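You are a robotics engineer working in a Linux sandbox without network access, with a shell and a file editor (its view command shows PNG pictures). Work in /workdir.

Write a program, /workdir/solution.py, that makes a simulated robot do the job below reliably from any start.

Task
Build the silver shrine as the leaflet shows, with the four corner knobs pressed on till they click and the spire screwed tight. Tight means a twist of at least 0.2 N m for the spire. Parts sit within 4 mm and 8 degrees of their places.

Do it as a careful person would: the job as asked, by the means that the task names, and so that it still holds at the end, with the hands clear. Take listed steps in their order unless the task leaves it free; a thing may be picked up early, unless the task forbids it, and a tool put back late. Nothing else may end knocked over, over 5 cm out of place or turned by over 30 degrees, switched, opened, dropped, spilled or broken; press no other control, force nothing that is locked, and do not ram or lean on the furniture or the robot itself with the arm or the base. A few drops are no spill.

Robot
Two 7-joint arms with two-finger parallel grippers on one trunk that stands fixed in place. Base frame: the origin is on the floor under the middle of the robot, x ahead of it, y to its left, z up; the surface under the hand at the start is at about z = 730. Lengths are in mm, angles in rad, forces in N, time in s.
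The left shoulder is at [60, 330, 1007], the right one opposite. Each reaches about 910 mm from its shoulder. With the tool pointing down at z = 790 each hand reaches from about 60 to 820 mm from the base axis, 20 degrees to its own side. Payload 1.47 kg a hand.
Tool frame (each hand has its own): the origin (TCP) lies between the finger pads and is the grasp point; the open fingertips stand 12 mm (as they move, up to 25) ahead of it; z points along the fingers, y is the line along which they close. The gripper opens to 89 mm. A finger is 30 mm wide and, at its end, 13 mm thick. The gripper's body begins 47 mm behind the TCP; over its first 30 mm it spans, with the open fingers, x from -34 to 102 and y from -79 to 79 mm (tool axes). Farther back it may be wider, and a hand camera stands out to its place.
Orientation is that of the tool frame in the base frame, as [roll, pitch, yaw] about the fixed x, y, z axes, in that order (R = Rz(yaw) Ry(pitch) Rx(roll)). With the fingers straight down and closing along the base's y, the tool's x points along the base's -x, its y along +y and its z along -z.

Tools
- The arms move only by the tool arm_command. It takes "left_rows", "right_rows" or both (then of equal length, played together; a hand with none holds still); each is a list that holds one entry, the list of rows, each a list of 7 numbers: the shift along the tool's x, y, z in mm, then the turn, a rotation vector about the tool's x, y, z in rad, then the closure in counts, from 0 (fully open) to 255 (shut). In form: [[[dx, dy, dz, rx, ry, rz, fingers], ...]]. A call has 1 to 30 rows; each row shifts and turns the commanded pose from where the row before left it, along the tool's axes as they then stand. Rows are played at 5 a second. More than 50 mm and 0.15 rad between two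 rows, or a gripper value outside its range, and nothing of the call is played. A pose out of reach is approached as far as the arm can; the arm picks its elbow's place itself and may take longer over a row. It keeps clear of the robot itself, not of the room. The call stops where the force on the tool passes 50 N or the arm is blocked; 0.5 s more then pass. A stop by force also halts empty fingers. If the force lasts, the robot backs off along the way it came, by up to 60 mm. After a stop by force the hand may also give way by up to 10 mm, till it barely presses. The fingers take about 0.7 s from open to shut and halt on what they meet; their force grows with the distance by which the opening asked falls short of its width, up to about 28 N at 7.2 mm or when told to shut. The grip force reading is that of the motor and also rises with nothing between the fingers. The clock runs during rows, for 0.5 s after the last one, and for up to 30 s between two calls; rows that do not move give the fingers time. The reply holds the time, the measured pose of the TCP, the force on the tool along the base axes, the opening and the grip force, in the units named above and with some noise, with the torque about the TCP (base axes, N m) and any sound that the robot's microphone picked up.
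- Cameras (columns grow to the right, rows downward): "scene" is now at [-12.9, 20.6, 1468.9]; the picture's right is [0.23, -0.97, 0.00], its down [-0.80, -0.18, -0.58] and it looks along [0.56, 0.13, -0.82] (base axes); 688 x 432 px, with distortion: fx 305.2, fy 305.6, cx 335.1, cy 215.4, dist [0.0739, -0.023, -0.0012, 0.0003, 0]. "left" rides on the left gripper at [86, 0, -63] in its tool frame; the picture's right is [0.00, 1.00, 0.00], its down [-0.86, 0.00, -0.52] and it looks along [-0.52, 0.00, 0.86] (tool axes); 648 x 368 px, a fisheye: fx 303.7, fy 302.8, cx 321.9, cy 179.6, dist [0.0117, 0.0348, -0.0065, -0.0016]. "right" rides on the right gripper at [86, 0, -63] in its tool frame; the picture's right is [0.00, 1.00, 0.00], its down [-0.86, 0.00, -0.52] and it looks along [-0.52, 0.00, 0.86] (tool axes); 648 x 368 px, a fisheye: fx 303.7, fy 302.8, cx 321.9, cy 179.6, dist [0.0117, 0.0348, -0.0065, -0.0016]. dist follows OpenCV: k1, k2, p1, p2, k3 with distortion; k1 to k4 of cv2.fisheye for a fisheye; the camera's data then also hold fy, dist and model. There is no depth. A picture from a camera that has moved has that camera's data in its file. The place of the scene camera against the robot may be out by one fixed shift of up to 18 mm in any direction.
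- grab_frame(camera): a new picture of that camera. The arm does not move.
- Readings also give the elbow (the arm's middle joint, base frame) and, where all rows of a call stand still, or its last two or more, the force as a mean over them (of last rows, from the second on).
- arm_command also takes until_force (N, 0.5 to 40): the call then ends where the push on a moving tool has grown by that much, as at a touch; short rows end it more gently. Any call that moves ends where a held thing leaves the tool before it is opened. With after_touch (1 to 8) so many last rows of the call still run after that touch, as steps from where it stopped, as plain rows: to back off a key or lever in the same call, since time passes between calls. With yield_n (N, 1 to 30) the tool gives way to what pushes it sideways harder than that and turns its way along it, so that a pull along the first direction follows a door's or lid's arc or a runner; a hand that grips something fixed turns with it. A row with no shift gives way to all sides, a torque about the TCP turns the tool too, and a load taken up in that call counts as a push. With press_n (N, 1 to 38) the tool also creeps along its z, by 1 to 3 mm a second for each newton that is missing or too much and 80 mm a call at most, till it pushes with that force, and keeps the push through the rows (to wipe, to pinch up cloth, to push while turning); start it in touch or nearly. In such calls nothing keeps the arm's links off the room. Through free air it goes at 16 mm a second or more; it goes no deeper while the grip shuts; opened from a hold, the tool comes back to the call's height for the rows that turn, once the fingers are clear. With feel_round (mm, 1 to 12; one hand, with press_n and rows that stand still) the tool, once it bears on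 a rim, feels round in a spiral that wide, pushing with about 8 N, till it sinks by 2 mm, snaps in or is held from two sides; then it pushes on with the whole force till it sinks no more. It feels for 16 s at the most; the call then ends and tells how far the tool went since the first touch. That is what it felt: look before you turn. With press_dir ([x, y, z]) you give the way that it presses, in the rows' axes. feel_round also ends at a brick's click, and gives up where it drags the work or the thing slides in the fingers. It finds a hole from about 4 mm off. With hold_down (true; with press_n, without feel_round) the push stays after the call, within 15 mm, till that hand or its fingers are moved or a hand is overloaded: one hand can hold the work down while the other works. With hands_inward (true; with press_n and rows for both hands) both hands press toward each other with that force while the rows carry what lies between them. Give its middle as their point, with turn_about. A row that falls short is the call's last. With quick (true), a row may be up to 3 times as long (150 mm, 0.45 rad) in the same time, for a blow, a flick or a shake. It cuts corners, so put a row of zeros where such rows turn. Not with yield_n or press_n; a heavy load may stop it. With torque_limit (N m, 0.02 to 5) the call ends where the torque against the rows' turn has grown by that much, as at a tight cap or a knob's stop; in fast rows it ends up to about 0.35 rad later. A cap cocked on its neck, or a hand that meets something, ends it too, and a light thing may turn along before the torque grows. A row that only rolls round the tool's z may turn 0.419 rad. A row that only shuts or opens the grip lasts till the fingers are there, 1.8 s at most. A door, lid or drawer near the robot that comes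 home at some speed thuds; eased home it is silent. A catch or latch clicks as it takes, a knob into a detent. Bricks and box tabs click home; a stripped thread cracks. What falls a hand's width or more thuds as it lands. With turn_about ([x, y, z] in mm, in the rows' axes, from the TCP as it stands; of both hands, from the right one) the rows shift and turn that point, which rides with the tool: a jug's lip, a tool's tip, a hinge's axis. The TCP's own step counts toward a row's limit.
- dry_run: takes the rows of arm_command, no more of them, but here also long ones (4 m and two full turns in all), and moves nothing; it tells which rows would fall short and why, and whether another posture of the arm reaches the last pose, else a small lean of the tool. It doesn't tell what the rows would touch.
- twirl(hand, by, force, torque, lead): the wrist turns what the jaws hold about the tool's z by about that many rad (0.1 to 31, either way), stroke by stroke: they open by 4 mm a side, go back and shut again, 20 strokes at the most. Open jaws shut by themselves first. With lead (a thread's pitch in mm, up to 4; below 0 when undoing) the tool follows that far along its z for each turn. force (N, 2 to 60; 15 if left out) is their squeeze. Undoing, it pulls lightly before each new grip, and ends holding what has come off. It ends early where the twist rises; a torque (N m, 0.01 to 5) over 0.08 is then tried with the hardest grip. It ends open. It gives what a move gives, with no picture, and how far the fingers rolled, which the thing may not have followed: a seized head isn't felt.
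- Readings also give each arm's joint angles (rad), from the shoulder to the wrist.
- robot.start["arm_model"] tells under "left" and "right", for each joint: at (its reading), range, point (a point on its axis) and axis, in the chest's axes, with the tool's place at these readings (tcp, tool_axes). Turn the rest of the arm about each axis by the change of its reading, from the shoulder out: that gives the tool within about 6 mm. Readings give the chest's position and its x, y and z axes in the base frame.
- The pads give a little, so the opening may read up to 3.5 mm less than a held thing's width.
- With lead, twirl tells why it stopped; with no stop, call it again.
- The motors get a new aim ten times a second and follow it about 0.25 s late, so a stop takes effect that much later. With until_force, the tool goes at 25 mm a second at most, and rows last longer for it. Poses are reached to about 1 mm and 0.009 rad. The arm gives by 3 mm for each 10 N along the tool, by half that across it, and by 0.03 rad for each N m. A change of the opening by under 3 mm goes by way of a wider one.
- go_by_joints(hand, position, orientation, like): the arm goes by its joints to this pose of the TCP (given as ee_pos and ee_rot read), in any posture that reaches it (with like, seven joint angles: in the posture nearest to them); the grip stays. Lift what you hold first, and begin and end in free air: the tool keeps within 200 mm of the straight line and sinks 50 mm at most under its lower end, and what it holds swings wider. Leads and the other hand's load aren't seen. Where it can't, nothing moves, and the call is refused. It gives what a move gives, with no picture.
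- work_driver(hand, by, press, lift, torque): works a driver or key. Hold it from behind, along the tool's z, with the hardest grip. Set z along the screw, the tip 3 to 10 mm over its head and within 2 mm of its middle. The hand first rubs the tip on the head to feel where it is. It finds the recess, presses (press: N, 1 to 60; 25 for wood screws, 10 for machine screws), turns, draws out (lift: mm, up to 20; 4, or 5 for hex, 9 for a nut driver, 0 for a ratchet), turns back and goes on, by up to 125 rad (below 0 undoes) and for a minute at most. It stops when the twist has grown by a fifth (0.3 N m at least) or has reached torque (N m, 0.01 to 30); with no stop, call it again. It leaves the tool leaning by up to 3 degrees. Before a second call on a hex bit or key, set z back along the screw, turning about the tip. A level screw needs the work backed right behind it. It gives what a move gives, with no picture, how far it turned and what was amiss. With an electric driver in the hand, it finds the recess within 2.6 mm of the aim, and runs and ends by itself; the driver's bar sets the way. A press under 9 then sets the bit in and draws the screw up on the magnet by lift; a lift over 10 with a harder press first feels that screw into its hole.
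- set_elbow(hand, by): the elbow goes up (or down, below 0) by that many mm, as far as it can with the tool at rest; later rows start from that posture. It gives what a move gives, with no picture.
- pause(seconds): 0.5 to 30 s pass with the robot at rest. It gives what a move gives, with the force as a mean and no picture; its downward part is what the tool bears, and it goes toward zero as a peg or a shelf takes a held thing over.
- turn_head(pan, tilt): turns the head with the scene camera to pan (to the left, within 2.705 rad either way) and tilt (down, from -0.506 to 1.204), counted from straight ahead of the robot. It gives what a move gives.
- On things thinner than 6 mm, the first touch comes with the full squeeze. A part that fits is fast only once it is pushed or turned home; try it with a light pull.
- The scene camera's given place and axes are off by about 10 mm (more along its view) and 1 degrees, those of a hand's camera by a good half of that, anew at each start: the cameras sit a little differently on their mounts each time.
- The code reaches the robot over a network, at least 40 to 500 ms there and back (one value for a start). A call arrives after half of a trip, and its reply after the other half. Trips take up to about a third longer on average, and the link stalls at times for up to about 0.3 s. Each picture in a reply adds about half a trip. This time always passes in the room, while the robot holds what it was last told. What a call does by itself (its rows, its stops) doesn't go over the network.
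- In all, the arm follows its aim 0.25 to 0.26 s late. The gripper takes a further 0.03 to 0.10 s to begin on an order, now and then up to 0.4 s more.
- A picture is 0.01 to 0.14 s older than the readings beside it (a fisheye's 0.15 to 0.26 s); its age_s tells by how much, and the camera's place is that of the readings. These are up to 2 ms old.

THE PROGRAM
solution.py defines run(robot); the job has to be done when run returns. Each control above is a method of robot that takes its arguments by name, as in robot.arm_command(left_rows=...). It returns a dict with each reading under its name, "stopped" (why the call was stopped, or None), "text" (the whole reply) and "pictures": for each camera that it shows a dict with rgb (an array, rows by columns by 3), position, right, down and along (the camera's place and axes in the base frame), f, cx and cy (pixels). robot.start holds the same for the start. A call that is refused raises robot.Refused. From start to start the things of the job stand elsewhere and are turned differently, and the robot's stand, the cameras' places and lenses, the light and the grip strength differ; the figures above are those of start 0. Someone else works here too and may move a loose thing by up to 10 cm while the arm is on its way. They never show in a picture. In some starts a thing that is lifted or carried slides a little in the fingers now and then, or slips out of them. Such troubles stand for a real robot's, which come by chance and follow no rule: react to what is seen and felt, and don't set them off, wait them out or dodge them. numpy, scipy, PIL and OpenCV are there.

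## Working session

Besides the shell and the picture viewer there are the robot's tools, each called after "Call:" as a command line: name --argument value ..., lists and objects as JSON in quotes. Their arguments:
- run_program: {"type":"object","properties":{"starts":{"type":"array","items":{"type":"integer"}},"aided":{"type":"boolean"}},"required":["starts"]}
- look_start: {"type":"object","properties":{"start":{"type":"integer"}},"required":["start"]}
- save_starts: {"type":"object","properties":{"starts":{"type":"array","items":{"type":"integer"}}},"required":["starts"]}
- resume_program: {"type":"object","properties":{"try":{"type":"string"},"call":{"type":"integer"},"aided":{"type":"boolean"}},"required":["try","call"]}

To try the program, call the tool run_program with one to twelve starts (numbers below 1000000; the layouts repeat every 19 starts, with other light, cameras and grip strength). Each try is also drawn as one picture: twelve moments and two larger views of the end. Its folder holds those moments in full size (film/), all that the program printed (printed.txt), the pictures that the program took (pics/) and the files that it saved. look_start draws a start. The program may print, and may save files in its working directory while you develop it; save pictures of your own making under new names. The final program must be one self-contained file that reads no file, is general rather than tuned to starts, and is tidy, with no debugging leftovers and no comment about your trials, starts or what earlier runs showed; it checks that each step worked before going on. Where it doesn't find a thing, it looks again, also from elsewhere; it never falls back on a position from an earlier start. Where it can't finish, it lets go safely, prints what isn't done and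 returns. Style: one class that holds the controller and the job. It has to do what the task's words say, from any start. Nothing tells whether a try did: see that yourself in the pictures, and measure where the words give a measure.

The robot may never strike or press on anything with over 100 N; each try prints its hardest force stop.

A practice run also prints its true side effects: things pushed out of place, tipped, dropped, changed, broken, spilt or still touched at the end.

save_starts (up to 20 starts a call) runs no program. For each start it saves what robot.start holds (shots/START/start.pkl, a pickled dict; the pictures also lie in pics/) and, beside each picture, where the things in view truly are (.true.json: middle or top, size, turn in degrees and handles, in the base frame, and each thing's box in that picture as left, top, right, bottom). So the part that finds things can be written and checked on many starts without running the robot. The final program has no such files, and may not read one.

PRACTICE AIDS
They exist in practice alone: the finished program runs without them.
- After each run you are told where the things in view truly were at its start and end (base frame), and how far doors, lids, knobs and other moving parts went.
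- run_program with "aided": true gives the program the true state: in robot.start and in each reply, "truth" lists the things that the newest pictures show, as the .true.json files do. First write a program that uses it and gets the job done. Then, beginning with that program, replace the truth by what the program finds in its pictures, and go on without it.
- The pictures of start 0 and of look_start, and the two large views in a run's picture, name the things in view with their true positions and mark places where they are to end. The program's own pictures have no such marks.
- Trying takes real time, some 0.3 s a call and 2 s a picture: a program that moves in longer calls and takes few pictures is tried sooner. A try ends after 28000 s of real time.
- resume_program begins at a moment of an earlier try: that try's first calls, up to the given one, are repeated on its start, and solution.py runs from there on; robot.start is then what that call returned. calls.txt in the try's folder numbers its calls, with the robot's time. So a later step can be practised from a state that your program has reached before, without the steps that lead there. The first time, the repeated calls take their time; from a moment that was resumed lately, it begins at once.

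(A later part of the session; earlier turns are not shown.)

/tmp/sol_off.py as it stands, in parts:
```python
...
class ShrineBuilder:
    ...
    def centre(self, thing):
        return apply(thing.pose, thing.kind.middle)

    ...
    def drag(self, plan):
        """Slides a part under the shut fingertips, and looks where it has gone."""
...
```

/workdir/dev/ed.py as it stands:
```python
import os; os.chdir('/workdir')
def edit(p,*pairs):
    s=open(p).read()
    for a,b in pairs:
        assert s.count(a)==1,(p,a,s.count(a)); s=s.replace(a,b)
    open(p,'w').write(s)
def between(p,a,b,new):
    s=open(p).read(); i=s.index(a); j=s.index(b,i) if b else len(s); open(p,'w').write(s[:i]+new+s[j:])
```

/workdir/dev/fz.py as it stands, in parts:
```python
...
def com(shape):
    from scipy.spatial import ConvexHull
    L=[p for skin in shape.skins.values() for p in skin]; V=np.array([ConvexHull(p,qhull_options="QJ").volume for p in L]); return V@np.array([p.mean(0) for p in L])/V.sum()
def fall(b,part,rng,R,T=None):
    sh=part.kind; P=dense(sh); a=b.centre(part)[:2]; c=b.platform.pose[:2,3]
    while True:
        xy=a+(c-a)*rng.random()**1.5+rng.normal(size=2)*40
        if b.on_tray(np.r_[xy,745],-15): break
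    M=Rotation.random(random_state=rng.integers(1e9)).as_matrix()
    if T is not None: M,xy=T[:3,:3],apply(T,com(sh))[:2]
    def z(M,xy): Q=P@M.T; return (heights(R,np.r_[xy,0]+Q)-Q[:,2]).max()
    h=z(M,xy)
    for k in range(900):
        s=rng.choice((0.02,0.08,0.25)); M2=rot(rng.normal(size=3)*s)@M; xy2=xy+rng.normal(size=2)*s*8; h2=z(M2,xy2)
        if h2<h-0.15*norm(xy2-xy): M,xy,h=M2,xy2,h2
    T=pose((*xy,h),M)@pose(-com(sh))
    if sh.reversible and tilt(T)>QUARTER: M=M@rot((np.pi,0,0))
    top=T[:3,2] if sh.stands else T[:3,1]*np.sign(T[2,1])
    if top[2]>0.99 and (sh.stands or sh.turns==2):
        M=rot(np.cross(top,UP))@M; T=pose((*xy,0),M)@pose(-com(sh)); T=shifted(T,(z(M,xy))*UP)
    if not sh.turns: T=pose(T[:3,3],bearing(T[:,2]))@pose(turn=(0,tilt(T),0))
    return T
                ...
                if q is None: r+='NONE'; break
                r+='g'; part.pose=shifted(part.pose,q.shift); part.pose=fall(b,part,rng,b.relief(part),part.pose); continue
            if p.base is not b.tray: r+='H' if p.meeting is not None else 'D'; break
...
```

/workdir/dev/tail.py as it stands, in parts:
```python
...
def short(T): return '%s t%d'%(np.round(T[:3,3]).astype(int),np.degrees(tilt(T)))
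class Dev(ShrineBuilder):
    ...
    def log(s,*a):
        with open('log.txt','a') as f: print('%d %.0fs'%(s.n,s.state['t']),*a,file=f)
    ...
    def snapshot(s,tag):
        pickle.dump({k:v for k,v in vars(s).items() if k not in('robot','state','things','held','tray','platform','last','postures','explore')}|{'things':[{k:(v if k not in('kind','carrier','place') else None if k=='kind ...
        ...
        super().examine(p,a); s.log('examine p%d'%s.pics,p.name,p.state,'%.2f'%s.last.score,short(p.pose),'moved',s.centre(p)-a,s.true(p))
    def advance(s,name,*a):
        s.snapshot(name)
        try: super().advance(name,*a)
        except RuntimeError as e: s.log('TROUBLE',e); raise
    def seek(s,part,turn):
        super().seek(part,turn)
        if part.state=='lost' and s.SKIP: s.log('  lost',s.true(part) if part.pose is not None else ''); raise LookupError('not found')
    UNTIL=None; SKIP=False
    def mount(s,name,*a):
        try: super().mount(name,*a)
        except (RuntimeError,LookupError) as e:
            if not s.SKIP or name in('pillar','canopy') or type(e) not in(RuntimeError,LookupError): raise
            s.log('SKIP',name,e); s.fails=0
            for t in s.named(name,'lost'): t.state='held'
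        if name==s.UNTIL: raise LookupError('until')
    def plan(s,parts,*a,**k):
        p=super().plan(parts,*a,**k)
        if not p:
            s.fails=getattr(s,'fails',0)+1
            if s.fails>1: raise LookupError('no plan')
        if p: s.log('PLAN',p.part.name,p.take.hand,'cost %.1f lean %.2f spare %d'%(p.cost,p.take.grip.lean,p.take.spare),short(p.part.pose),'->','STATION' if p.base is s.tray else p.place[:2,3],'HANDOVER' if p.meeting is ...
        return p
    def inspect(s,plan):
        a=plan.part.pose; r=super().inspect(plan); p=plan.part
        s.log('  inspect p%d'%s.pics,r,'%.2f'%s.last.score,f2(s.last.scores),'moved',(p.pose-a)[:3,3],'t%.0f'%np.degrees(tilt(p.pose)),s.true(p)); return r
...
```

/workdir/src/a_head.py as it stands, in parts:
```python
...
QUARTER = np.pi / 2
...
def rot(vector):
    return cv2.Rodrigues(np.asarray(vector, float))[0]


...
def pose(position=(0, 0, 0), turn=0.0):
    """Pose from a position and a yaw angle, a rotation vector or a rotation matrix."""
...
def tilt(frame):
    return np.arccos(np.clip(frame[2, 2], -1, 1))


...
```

```bash
cd /workdir; cat src/f_job.py; cat dev/sn.py; cat dev/build.sh
```

```text
    # -------------------------------------------------------------- handling

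    def rise(self, part, tool):
        """How far the hand must go from a part for the fingers to be well over it."""
        top = apply(part.pose, part.kind.points)[:, 2].max()
        return max(50, top + 15 - apply(tool, np.vstack(finger_pieces(18)))[:, 2].min())

    def inspect(self, plan):
        """Looks closely at a part and ends over it, ready to grip; False if the plan no longer suits."""
        hand, part = plan.take.hand, plan.part
        tool, middle = part.pose @ plan.take.tool, self.centre(part)
        side = np.angle(np.exp(1j * (bearing(tool[:, 1]) + QUARTER - self.outward(hand, middle))))
        turns = side - np.copysign((1.5,) if part.state == "racked" else (3.0, 1.5), side)
        views = self.look_at(hand, middle, turns, 150 + part.kind.size.max() / 2)
        self.travel(hand, shifted(tool, self.rise(part, tool) * approach(tool)))
        views.append(self.photograph(hand))
        relief = self.relief(part)
        if part.state == "racked":
            fit = max((self.refine(part.kind, part.pose, views, LEVEL, spreads, relief)
                       for spreads in ((2.5, 1.5, 1.2), (6, 4, 2.5, 1.5, 1.2))), key=lambda f: f.score)
        else:
            fit = self.settle(part.kind, part.pose, views, relief)
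        if fit.score < 0.12 or (part.state == "loose" and fit.scores[-1] < 0.08):
            part.state, part.carrier = "lost", None
            return False
        suits = near(part.pose, fit.pose, 6, 0.15)
        part.pose = fit.pose
        return suits

    def close_on(self, part, move, tool):
        """Shuts the fingers on a part whose grip is at that tool pose; False if it is not between them."""
        slack = inv(self.tcp(move.hand)) @ tool
        self.jaws(move.hand, 0)
        if abs(self.width(move.hand) - move.grip.width) > 2.5:
            self.jaws(move.hand, move.grip.width + move.spare)
            return False
        part.hold = twist((slack[0, 3], 0, slack[2, 3], 0, rotvec(slack)[1], 0)) @ inv(move.tool)
        part.state, part.carrier, part.grip, self.held[move.hand] = "held", None, move.grip, part
        return True

    def take(self, plan):
        """Grips a part from where inspect has left the hand and lifts it clear."""
        hand, part = plan.take.hand, plan.part
        tool = part.pose @ plan.take.tool
        hover = shifted(tool, self.rise(part, tool) * approach(tool))
        self.jaws(hand, plan.take.grip.width + plan.take.spare)
        if not (self.trim(hand, hover, 1.5)
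                and not self.line(hand, shifted(tool, 3 * approach(tool)), step=10, until_force=5)
                and self.trim(hand, tool) and self.close_on(part, plan.take, tool)):
            self.line(hand, hover, step=10, until_force=10)
            self.snags.append((hand, tool))
            part.state, part.carrier = "seen", None
            raise RuntimeError(f"the {part.name} could not be gripped")
        stuck = self.line(hand, shifted(self.tcp(hand), 25 * UP), step=5, until_force=15)
        if stuck or self.line(hand, shifted(self.tcp(hand), 20 * UP), step=10) or not self.holds(hand):
            raise RuntimeError(f"the {part.name} did not come up")

    def hand_over(self, plan):
        """Gives the held part to the other hand."""
        giver, taker, part = plan.take.hand, plan.put.hand, plan.part
        back = pose((0, 0, -80))
        self.jaws(taker, plan.put.grip.width + plan.put.spare)
        self.travel(giver, plan.meeting @ inv(part.hold))
        tool = self.tcp(giver) @ part.hold @ plan.put.tool
        self.travel(taker, tool @ back)
        if (self.line(taker, tool, step=10, until_force=5) or not self.trim(taker, tool)
                or not self.holds(giver) or not self.close_on(part, plan.put, tool)):
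            self.line(taker, tool @ back, step=10)
            self.snags.append((taker, tool))
            raise RuntimeError(f"the {part.name} could not be handed over")
        self.held[giver] = None
        part.pose = pose(self.centre(part), (plan.base.pose @ plan.target)[:3, :3]) @ pose(-part.kind.middle)
        self.jaws(giver, plan.take.grip.width + 10)
        self.line(giver, self.tcp(giver) @ back, step=10, until_force=8)
        self.park(giver)

    def glance(self, hand):
        """Checks with one picture that the shrine is where it was measured, and corrects by a little."""
        deck = self.deck()
        fit = self.refine(deck.kind, deck.pose, [self.photograph(hand)], (1.5, 1.5, 0.3, 0.002, 0.002, 0.008),
                          (2.5, 1.5, 1.2), self.relief(deck))
        if fit.score < 0.12 or not near(fit.pose, deck.pose, 2, 0.02):
            return False
        self.move_shrine(fit.pose, 0.5)
        return True

    def sink(self, hand, goal, feel):
        """Lowers a held part into its place, feeling for it if need be; True once it sits."""
        entry = self.held[hand].kind.entry

        def gap():
            return self.tcp(hand)[2, 3] - goal[2, 3]

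        def push(force):
            return self.line(hand, shifted(self.tcp(hand), -(gap() + 7) * UP), step=2, until_force=force)

        start = shifted(goal, (entry + 4) * UP)
        if self.line(hand, start, step=8, until_force=5) or not self.trim(hand, start, 0.4):
            return False
        for height in np.arange(entry - 16, 3, -20):
            if self.line(hand, shifted(goal, height * UP), step=2, until_force=5):
                break
        touched = self.line(hand, shifted(goal, -7 * UP), step=2, until_force=5)
        if touched and gap() > 1.5 and self.holds(hand):
            push(10)
        inside, axes = max(3, entry - 4.5), self.tcp(hand)[:3, :3]
        if touched and gap() > inside and self.holds(hand):
            circles = np.vstack([np.zeros(3), *[ring(0, 0, radius, corners=8) for radius in (0.8, 1.4)], np.zeros((2, 3))])
            self.play(hand, [self.row(hand, (*step, 0, 0, 0)) for step in np.diff(circles, axis=0) @ axes],
                      press_n=6, press_dir=(-axes[2]).tolist())
            if feel and gap() > inside and self.holds(hand):
                self.play(hand, [self.row(hand)] * 2, press_n=8, feel_round=4, press_dir=(-axes[2]).tolist())
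            if gap() < inside and self.holds(hand):
                push(6)
        return bool(touched) and gap() < inside and self.holds(hand)

    def put(self, plan):
        """Carries the held part to its place and seats it; the fingers stay on it."""
        hand, part = plan.put.hand, plan.part
        blind = part.name == "canopy" or plan.base is self.tray

        def goal(height=0.0):
            return shifted(plan.base.pose @ plan.target @ inv(part.hold), height * UP)

        hover = part.kind.entry + 25
        for attempt in range(1 if blind else 3):
            self.travel(hand, goal(hover))
            if not blind and (attempt or not self.glance(hand)):
                self.measure_shrine(hand, 2)
                self.travel(hand, goal(hover))
            self.sounds.clear()
            if self.sink(hand, goal(), attempt > 0):
                return
            if not self.holds(hand):
                break
            self.line(hand, goal(hover), step=5, until_force=15)
        self.snags.append((hand, goal()))
        raise RuntimeError(f"the {part.name} did not go into its place")

    def click(self, hand):
        """Presses a knob down until it clicks."""
        for force in (10, 18, 28):
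            if self.heard("snap"):
                return
            self.line(hand, shifted(self.tcp(hand), -12 * UP), step=2, until_force=force)
        if not self.heard("snap"):
            raise RuntimeError("a knob did not click")

    def release(self, hand, spare, state):
        """Opens the fingers on a part that is borne by something else, and lifts the hand off it."""
        part, tool = self.held[hand], self.tcp(hand)
        self.jaws(hand, part.grip.width + spare)
        part.pose, part.state, self.held[hand] = tool @ part.hold, state, None
        self.recent, self.blanks = [], []
        self.line(hand, shifted(tool, self.rise(part, tool) * approach(tool)), step=10, until_force=8)

    def put_back(self, hand):
        """Sets the held part down where it was taken."""
        part = self.held[hand]
        spot = resting(self.relief(), part.pose[None, :3, 3], part.kind.points @ part.pose[:3, :3].T)[0]
        tool = pose(spot, part.pose[:3, :3]) @ inv(part.hold)
        self.travel(hand, shifted(tool, 25 * UP))
        self.line(hand, shifted(tool, -25 * UP), step=3, until_force=4)
        self.release(hand, 10, "seen")

    def drag(self, plan):
        """Slides a part under the shut fingertips, and looks where it has gone."""
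        hand, part = plan.hand, plan.part
        self.park(OTHER[hand])
        self.jaws(hand, 0)
        self.travel(hand, shifted(plan.tool, 50 * UP))
        self.line(hand, shifted(plan.tool, 8 * UP), step=10, until_force=4)
        self.trim(hand, shifted(plan.tool, 8 * UP))
        if self.line(hand, shifted(plan.tool, -25 * UP), step=2, until_force=3):
            self.line(hand, shifted(self.tcp(hand), plan.shift), step=4, press_n=4,
                      press_dir=(-self.tcp(hand)[2, :3]).tolist())
        self.line(hand, shifted(self.tcp(hand), 50 * UP), step=10)
        self.snags.append((hand, plan.tool))
        part.pose = shifted(part.pose, plan.shift)
        self.retrace(part)

    def brace(self, hand, canopy):
        """Bears down on the canopy with two fingertips, so that a twist cannot wring it off its pillars."""
        side = np.sign(apply(inv(canopy.pose), self.shoulder(hand))[0])
        self.jaws(hand, 40)
        for lean in (0.95, 0.8, 1.1):
            tool = (downward(apply(canopy.pose, (side * 64, 0, 12)), bearing(side * canopy.pose[:, 0]), -lean)
                    @ pose((-15, 0, -fingertip(40))))
            close = shifted(tool, 8 * UP)
            far = close @ pose((0, 0, -110))
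            if self.posture(hand, close) is not None and self.follow(hand, far):
                break
        else:
            raise RuntimeError("the canopy cannot be held")
        if (self.line(hand, close, step=15, until_force=6)
                or not self.line(hand, shifted(tool, -8 * UP), step=2, until_force=4)):
            raise RuntimeError("the canopy was not met where it had been seen")
        self.play(hand, [self.row(hand)] * 8, press_n=18, hold_down=True, press_dir=(-self.tcp(hand)[2, :3]).tolist())
        return close, far

    def screw(self, plan):
        """Screws the spire tight while the other hand holds the canopy."""
        hand, helper = plan.put.hand, OTHER[plan.put.hand]
        way_back = self.brace(helper, plan.base)
        tight = False
        for _ in range(4):
            self.command("twirl", hand=hand, by=17, lead=1, force=28, torque=0.25)
            tight = "torque asked for" in self.state["text"]
            if tight:
                break
        self.opening[hand] = self.width(hand)
        for frame in way_back:
            self.line(helper, frame, step=10)
        if not tight:
            self.release(hand, 10, "seen")
            raise RuntimeError("the spire is not tight")

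    # ------------------------------------------------------------------- job

    def carry(self, plan):
        """Carries out a plan, from the grip to the check that the part sits."""
        hand, part = plan.put.hand, plan.part
        self.take(plan)
        if plan.meeting is not None:
            self.hand_over(plan)
        self.put(plan)
        if plan.base is self.tray:
            self.release(hand, plan.put.spare, "seen")
            return
        if part.name == "knob":
            self.click(hand)
        if part.name == "spire":
            self.screw(plan)
        self.release(hand, min(plan.put.spare, 10), "mounted")
        part.pose, part.carrier, part.place = plan.base.pose @ plan.target, plan.base, plan.place
        self.measure_shrine(hand)

    def advance(self, name, base, places, attempt):
        """Gets one more part of a kind toward one of its free places."""
        for part in self.named(name, "lost"):
            if part.state == "lost":
                self.seek(part, 0.5 * (attempt % 3 - 1))
        for part in self.named(name, "seen"):
            self.examine(part, self.centre(part))
        on_shrine = [part for part in self.named(name, "loose")
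                     if norm((self.centre(part) - base.pose[:3, 3])[:2]) < 110 and self.centre(part)[2] > MAT_Z + 30]
        parts = on_shrine or self.named(name, "loose") or self.named(name, "racked")
        if not parts:
            raise RuntimeError(f"the {name} was not found")
        plan = self.plan(parts, base, places)
        if plan is None:
            for part in self.named(name, "loose"):
                slide = self.plan_drag(part)
                if slide:
                    self.drag(slide)
                    return
                part.state = "seen"
            raise RuntimeError(f"there is no way to bring the {name} to its place")
        if name == "canopy":
            self.measure_shrine(plan.put.hand, 2)
        if self.inspect(plan):
            self.carry(plan)

    def free_hands(self):
        """After a mishap, sets down what is still held and notes what has slipped out."""
        for hand in sorted(SIDE, key=lambda h: self.held[h] is not None):
            part = self.held[hand]
            if part is None:
                continue
            self.jaws(hand, 0)
            if self.holds(hand):
                self.park(OTHER[hand])
                self.put_back(hand)
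            else:
                self.held[hand] = None
                self.retrace(part)

    def mount(self, name, base, places):
        """Does one step of the leaflet."""
        for attempt in itertools.count():
            free = [p for p in places if not any(t.place is p for t in self.named(name, "mounted"))]
            if not free:
                return
            if attempt == 2 * len(places) + 6:
                raise RuntimeError(f"the {name} could not be mounted")
            try:
                self.free_hands()
                self.advance(name, base, free, attempt)
            except (RuntimeError, self.robot.Refused) as error:
                print("Trouble:", error)

    def withdraw(self):
        """Sets down what is still held and takes both hands away from the work."""
        for action in (self.free_hands, *[functools.partial(self.park, hand) for hand in SIDE]):
            try:
                action()
            except (RuntimeError, self.robot.Refused) as error:
                print("Trouble:", error)

    def run(self):
        steps = list(STEPS)
        try:
            self.explore()
            while steps:
                name, base, places = steps[0]
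                self.mount(name, self.named(base)[0], places)
                steps.pop(0)
        except (RuntimeError, self.robot.Refused) as error:
            print(f"Given up: {error}. Not done:", ", ".join(name for name, _, _ in steps))
        self.withdraw()


def run(robot):
    ShrineBuilder(robot).run()
"""plan from a snapshot, offline"""
from kin import *
def snap(run,tag=None,n=None):
    F=sorted(glob.glob(f'/workdir/runs/{run}/snap_*'),key=lambda f:int(f.split('snap_')[1].split('_')[0]))
    f=[f for f in F if (n is None or f'snap_{n}_' in f) and (tag is None or tag in f)][-1]; d=pickle.load(open(f,'rb'))
    b=Kin([(t['name'],t['pose'],t['state']) for t in d['things'] if t['name']!='trunk']); b.arms=d['arms']; b.chest=d['chest']
    for t,u in zip(b.things[1:],[t for t in d['things'] if t['name']!='trunk']):
        if t.state=='seen': t.state='loose'
        if u.get('place') is not None: t.place=[p for n,_,P in STEPS if n==t.name for p in P if np.allclose(p,u['place'])][0]
    return b
def step(name): return [(base,P) for n,base,P in STEPS if n==name][0]
if __name__=='__main__':
    b=snap('022_start105'); part=b.named('vase','loose')[0]; P=step('vase')[1]
    t=time.time(); p=b.plan_carry([part],b.platform,P,('mount',)); print(time.time()-t,p and (p.cost,p.take.hand,p.take.grip.lean,p.take.grip.height))
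    t=time.time(); p=b.plan_handover(part,b.platform,P); print(time.time()-t,p and (p.cost,p.take.hand,p.take.grip.lean,p.take.grip.height,p.put.grip.lean,p.meeting))
    print({k:len(v.grips) for k,v in KINDS.items()})
#!/bin/sh
cd /workdir; cat src/[a-h]_*.py > final.py; cat final.py dev/tail.py $@ > solution.py; python3 -m py_compile solution.py && wc -l final.py
```

```bash
cd /workdir/dev; export OMP_NUM_THREADS=1 OPENBLAS_NUM_THREADS=1; sed -i 's/part.pose=fall(b,part,rng,b.relief(part),part.pose)/part.pose=fall(b,part,np.random.default_rng(seed+k),b.relief(part),part.pose)/' fz.py; cd ..; sh dev/build.sh; cd dev; (timeout 500 python3 fz.py 0 14 arch railing gable pillar cushion > /tmp/fz1.txt 2>&1 &) ; timeout 500 python3 fz.py 0 14 knob vase spire dome seat > /tmp/fz2.txt 2>&1; sleep 5; cat /tmp/fz1.txt /tmp/fz2.txt
```

```text
1742 final.py
arch 71s NONE gNONE gNONE H H H D NONE NONE H H H gNONE H | bad: 0:z34,t87=NONE 1:z15,t77=gNONE 2:z14,t78=gNONE 7:z26,t114=NONE 8:z27,t60=NONE 12:z17,t86=gNONE
railing 52s gH H gH H gH gH H H H H sD D H H | bad: 
gable 102s NONE H NONE NONE NONE H gH gNONE H NONE NONE ggH NONE D | bad: 0:z2,t89=NONE 2:z2,t90=NONE 3:z12,t114=NONE 4:z165,t114=NONE 7:z17,t84=gNONE 9:z2,t89=NONE 10:z24,t26=NONE 12:z2,t90=NONE
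pillar 110s gH D D H H D H gD gD sD H H H H | bad: 
cushion 122s gNONE D gNONE gNONE gNONE gNONE D gD D D sD D NONE D | bad: 0:z9,t179=gNONE 2:z9,t179=gNONE 3:z9,t179=gNONE 4:z45,t179=gNONE 5:z45,t179=gNONE 12:z9,t179=NONE
knob 129s D D D ggD D D gD gD D D D D gNONE D | bad: 12:z9,t90=gNONE
vase 231s H D gD H D D D NONE ggD gH gH gH H gD | bad: 7:z10,t94=NONE
```

```bash
cd /workdir; export OMP_NUM_THREADS=1 OPENBLAS_NUM_THREADS=1; cat /tmp/fz2.txt; PYTHONPATH=dev python3 - <<'E'
from ed import *
edit('dev/tail.py',("""        if not p:
            s.fails=getattr(s,'fails',0)+1
            if s.fails>1: raise LookupError('no plan')
""","""        if not p: s.log('NO PLAN',[(t.name,short(t.pose)) for t in parts])
"""),
("""    def inspect(s,plan):
""","""    def drag(s,plan):
        a=s.centre(plan.part); s.log('DRAG',plan.part.name,plan.hand,plan.shift,short(plan.tool)); super().drag(plan); s.log('  dragged',plan.part.state,s.centre(plan.part)-a)
    def inspect(s,plan):
"""),
("""        s.snapshot(name)
""","""        s.snapshot(name)
        if time.process_time()-s.c0>s.CPU: raise LookupError('cpu limit')
"""),
("UNTIL=None; SKIP=False","UNTIL=None; SKIP=False; CPU=650"))
edit('dev/fz.py',("""    T=pose((*xy,h),M)@pose(-com(sh))
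    if sh.reversible and tilt(T)>QUARTER: M=M@rot((np.pi,0,0))
""","""    if sh.reversible and M[2,2]<0: M=M@rot((np.pi,0,0))
    T=pose((*xy,h),M)@pose(-com(sh))
"""))
E
sh dev/build.sh; cd dev; cat pf.py | head -40; (timeout 200 python3 kin.py 3 | tail -8) ; timeout 200 python3 pf.py | tail -20
```

```text
knob 129s D D D ggD D D gD gD D D D D gNONE D | bad: 12:z9,t90=gNONE
vase 231s H D gD H D D D NONE ggD gH gH gH H gD | bad: 7:z10,t94=NONE
1742 final.py
from rv import *
import cProfile,pstats
def T(tag,f):
    t=time.time(); r=f(); print(tag,'%.2f'%(time.time()-t)); return r
S=[shot('026_start125',n) for n in range(1,28)]; V=[v for _,v in S]; b=shot('026_start125',28)[0]
for t in b.things:
    if t.state=='seen' or t.name=='canopy': t.state='lost'
pr=cProfile.Profile(); pr.enable()
T('tray',lambda:[b.fit_with_mounts(KINDS["tray"], g, V[:6], (16, 10, 6, 4, 2.5, 1.5)) for g in b.scan("tray", V[:6], MAT_Z)[:2]])
T('leaflet',lambda:b.locate_leaflet(V[:6]))
T('cal',lambda:b.fit_with_mounts(KINDS["platform"], b.platform.pose, V[6:], (14, 9, 6, 4, 2.5, 1.5, 1.2, 1.2), 1))
T('find',lambda:b.find_lost(V))
print([(t.name,np.round(b.centre(t)),int(np.degrees(tilt(t.pose)))) for t in b.things if t.state in('seen','loose')])
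b,v=shot('026_start125',31); T('track',lambda:b.track_shrine([v]))
b,v=shot('026_start125',99); VV=[shot('026_start125',n)[1] for n in (98,99,100)]; p=b.named('knob')[1]
f=T('ident',lambda:b.identify('knob',np.array([563,-230,760.]),VV,b.relief(*b.named('knob')),6)); print(f.score,f.pose[:3,3],tilt(f.pose))
T('read',lambda:shot('026_start125',99))
pr.disable(); pstats.Stats(pr).sort_stats('tottime').print_stats(14)
3 49s arcR0.4 seaL1.2 cusL2.8 vasL0.3 vasR1.1 raiR0.7 raiR0.8 pilL0.3 pilR0.4 pilR0.4 pilR0.2 canR0.5 knoL1.2(11s) knoR1.6 knoR1.8 knoR5.3/-0.40 gabR1.9 gabR1.9 domL0.9 spiR0.4 brace [ 0.3 -0.3 -0.   2.7  1.3  0.9  0.9]
   Ordered by: internal time
   List reduced from 380 to 14 due to restriction <14>

   ncalls  tottime  percall  cumtime  percall filename:lineno(function)
      759    1.832    0.002    5.569    0.007 /tmp/sol_off.py:449(find_edges)
    16210    1.592    0.000    1.592    0.000 {method 'reduce' of 'numpy.ufunc' objects}
     3967    1.541    0.000    1.541    0.000 {remap}
      139    0.824    0.006    0.824    0.006 {filter2D}
       26    0.717    0.028    9.483    0.365 /tmp/sol_off.py:811(fit)
     3036    0.676    0.000    1.873    0.001 /tmp/sol_off.py:457(<genexpr>)
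     3067    0.656    0.000    0.656    0.000 /tmp/sol_off.py:373(project)
        3    0.650    0.217    1.728    0.576 /tmp/sol_off.py:478(edge_maps)
      747    0.537    0.001    1.363    0.002 /tmp/sol_off.py:417(outline)
     3967    0.268    0.000    2.051    0.001 /tmp/sol_off.py:382(sample)
    11879    0.268    0.000    0.268    0.000 {method 'astype' of 'numpy.ndarray' objects}
    12652    0.214    0.000    0.214    0.000 {Rodrigues}
    17961    0.166    0.000    0.572    0.000 /tmp/sol_off.py:52(pose)
```

```bash
cd /workdir/dev; export OMP_NUM_THREADS=1 OPENBLAS_NUM_THREADS=1; pkill -f fz.py; timeout 200 python3 pf.py | head -9
```

```text
tray 3.80
leaflet 1.98
cal 3.07
find 0.00
[('platform', array([418.,   7., 764.]), 0)]
track 0.93
ident 3.45
0.2914289883205577 [ 562.41 -229.81  745.5 ] 9.077094659685292e-06
read 0.07
```

```bash
cd /workdir/dev; export OMP_NUM_THREADS=1 OPENBLAS_NUM_THREADS=1; sed -i "s/b=shot('026_start125',28)\[0\]/b=shot('026_start125',29)[0]/" pf.py; timeout 200 python3 pf.py | head -5
```

```text
tray 3.82
leaflet 2.09
cal 3.13
find 57.03
[('platform', array([418.,   7., 763.]), 0), ('canopy', array([438., 246., 789.]), 0), ('cushion', array([677., 261., 755.]), 0), ('dome', array([611., 370., 767.]), 0), ('spire', array([604., 146., 767.]), 0), ('knob', array([ 550., -287.,  760.]), 0), ('knob', array([ 561., -228.,  761.]), 16), ('knob', array([590., -55., 760.]), 0), ('knob', array([ 586., -103.,  760.]), 0)]
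```

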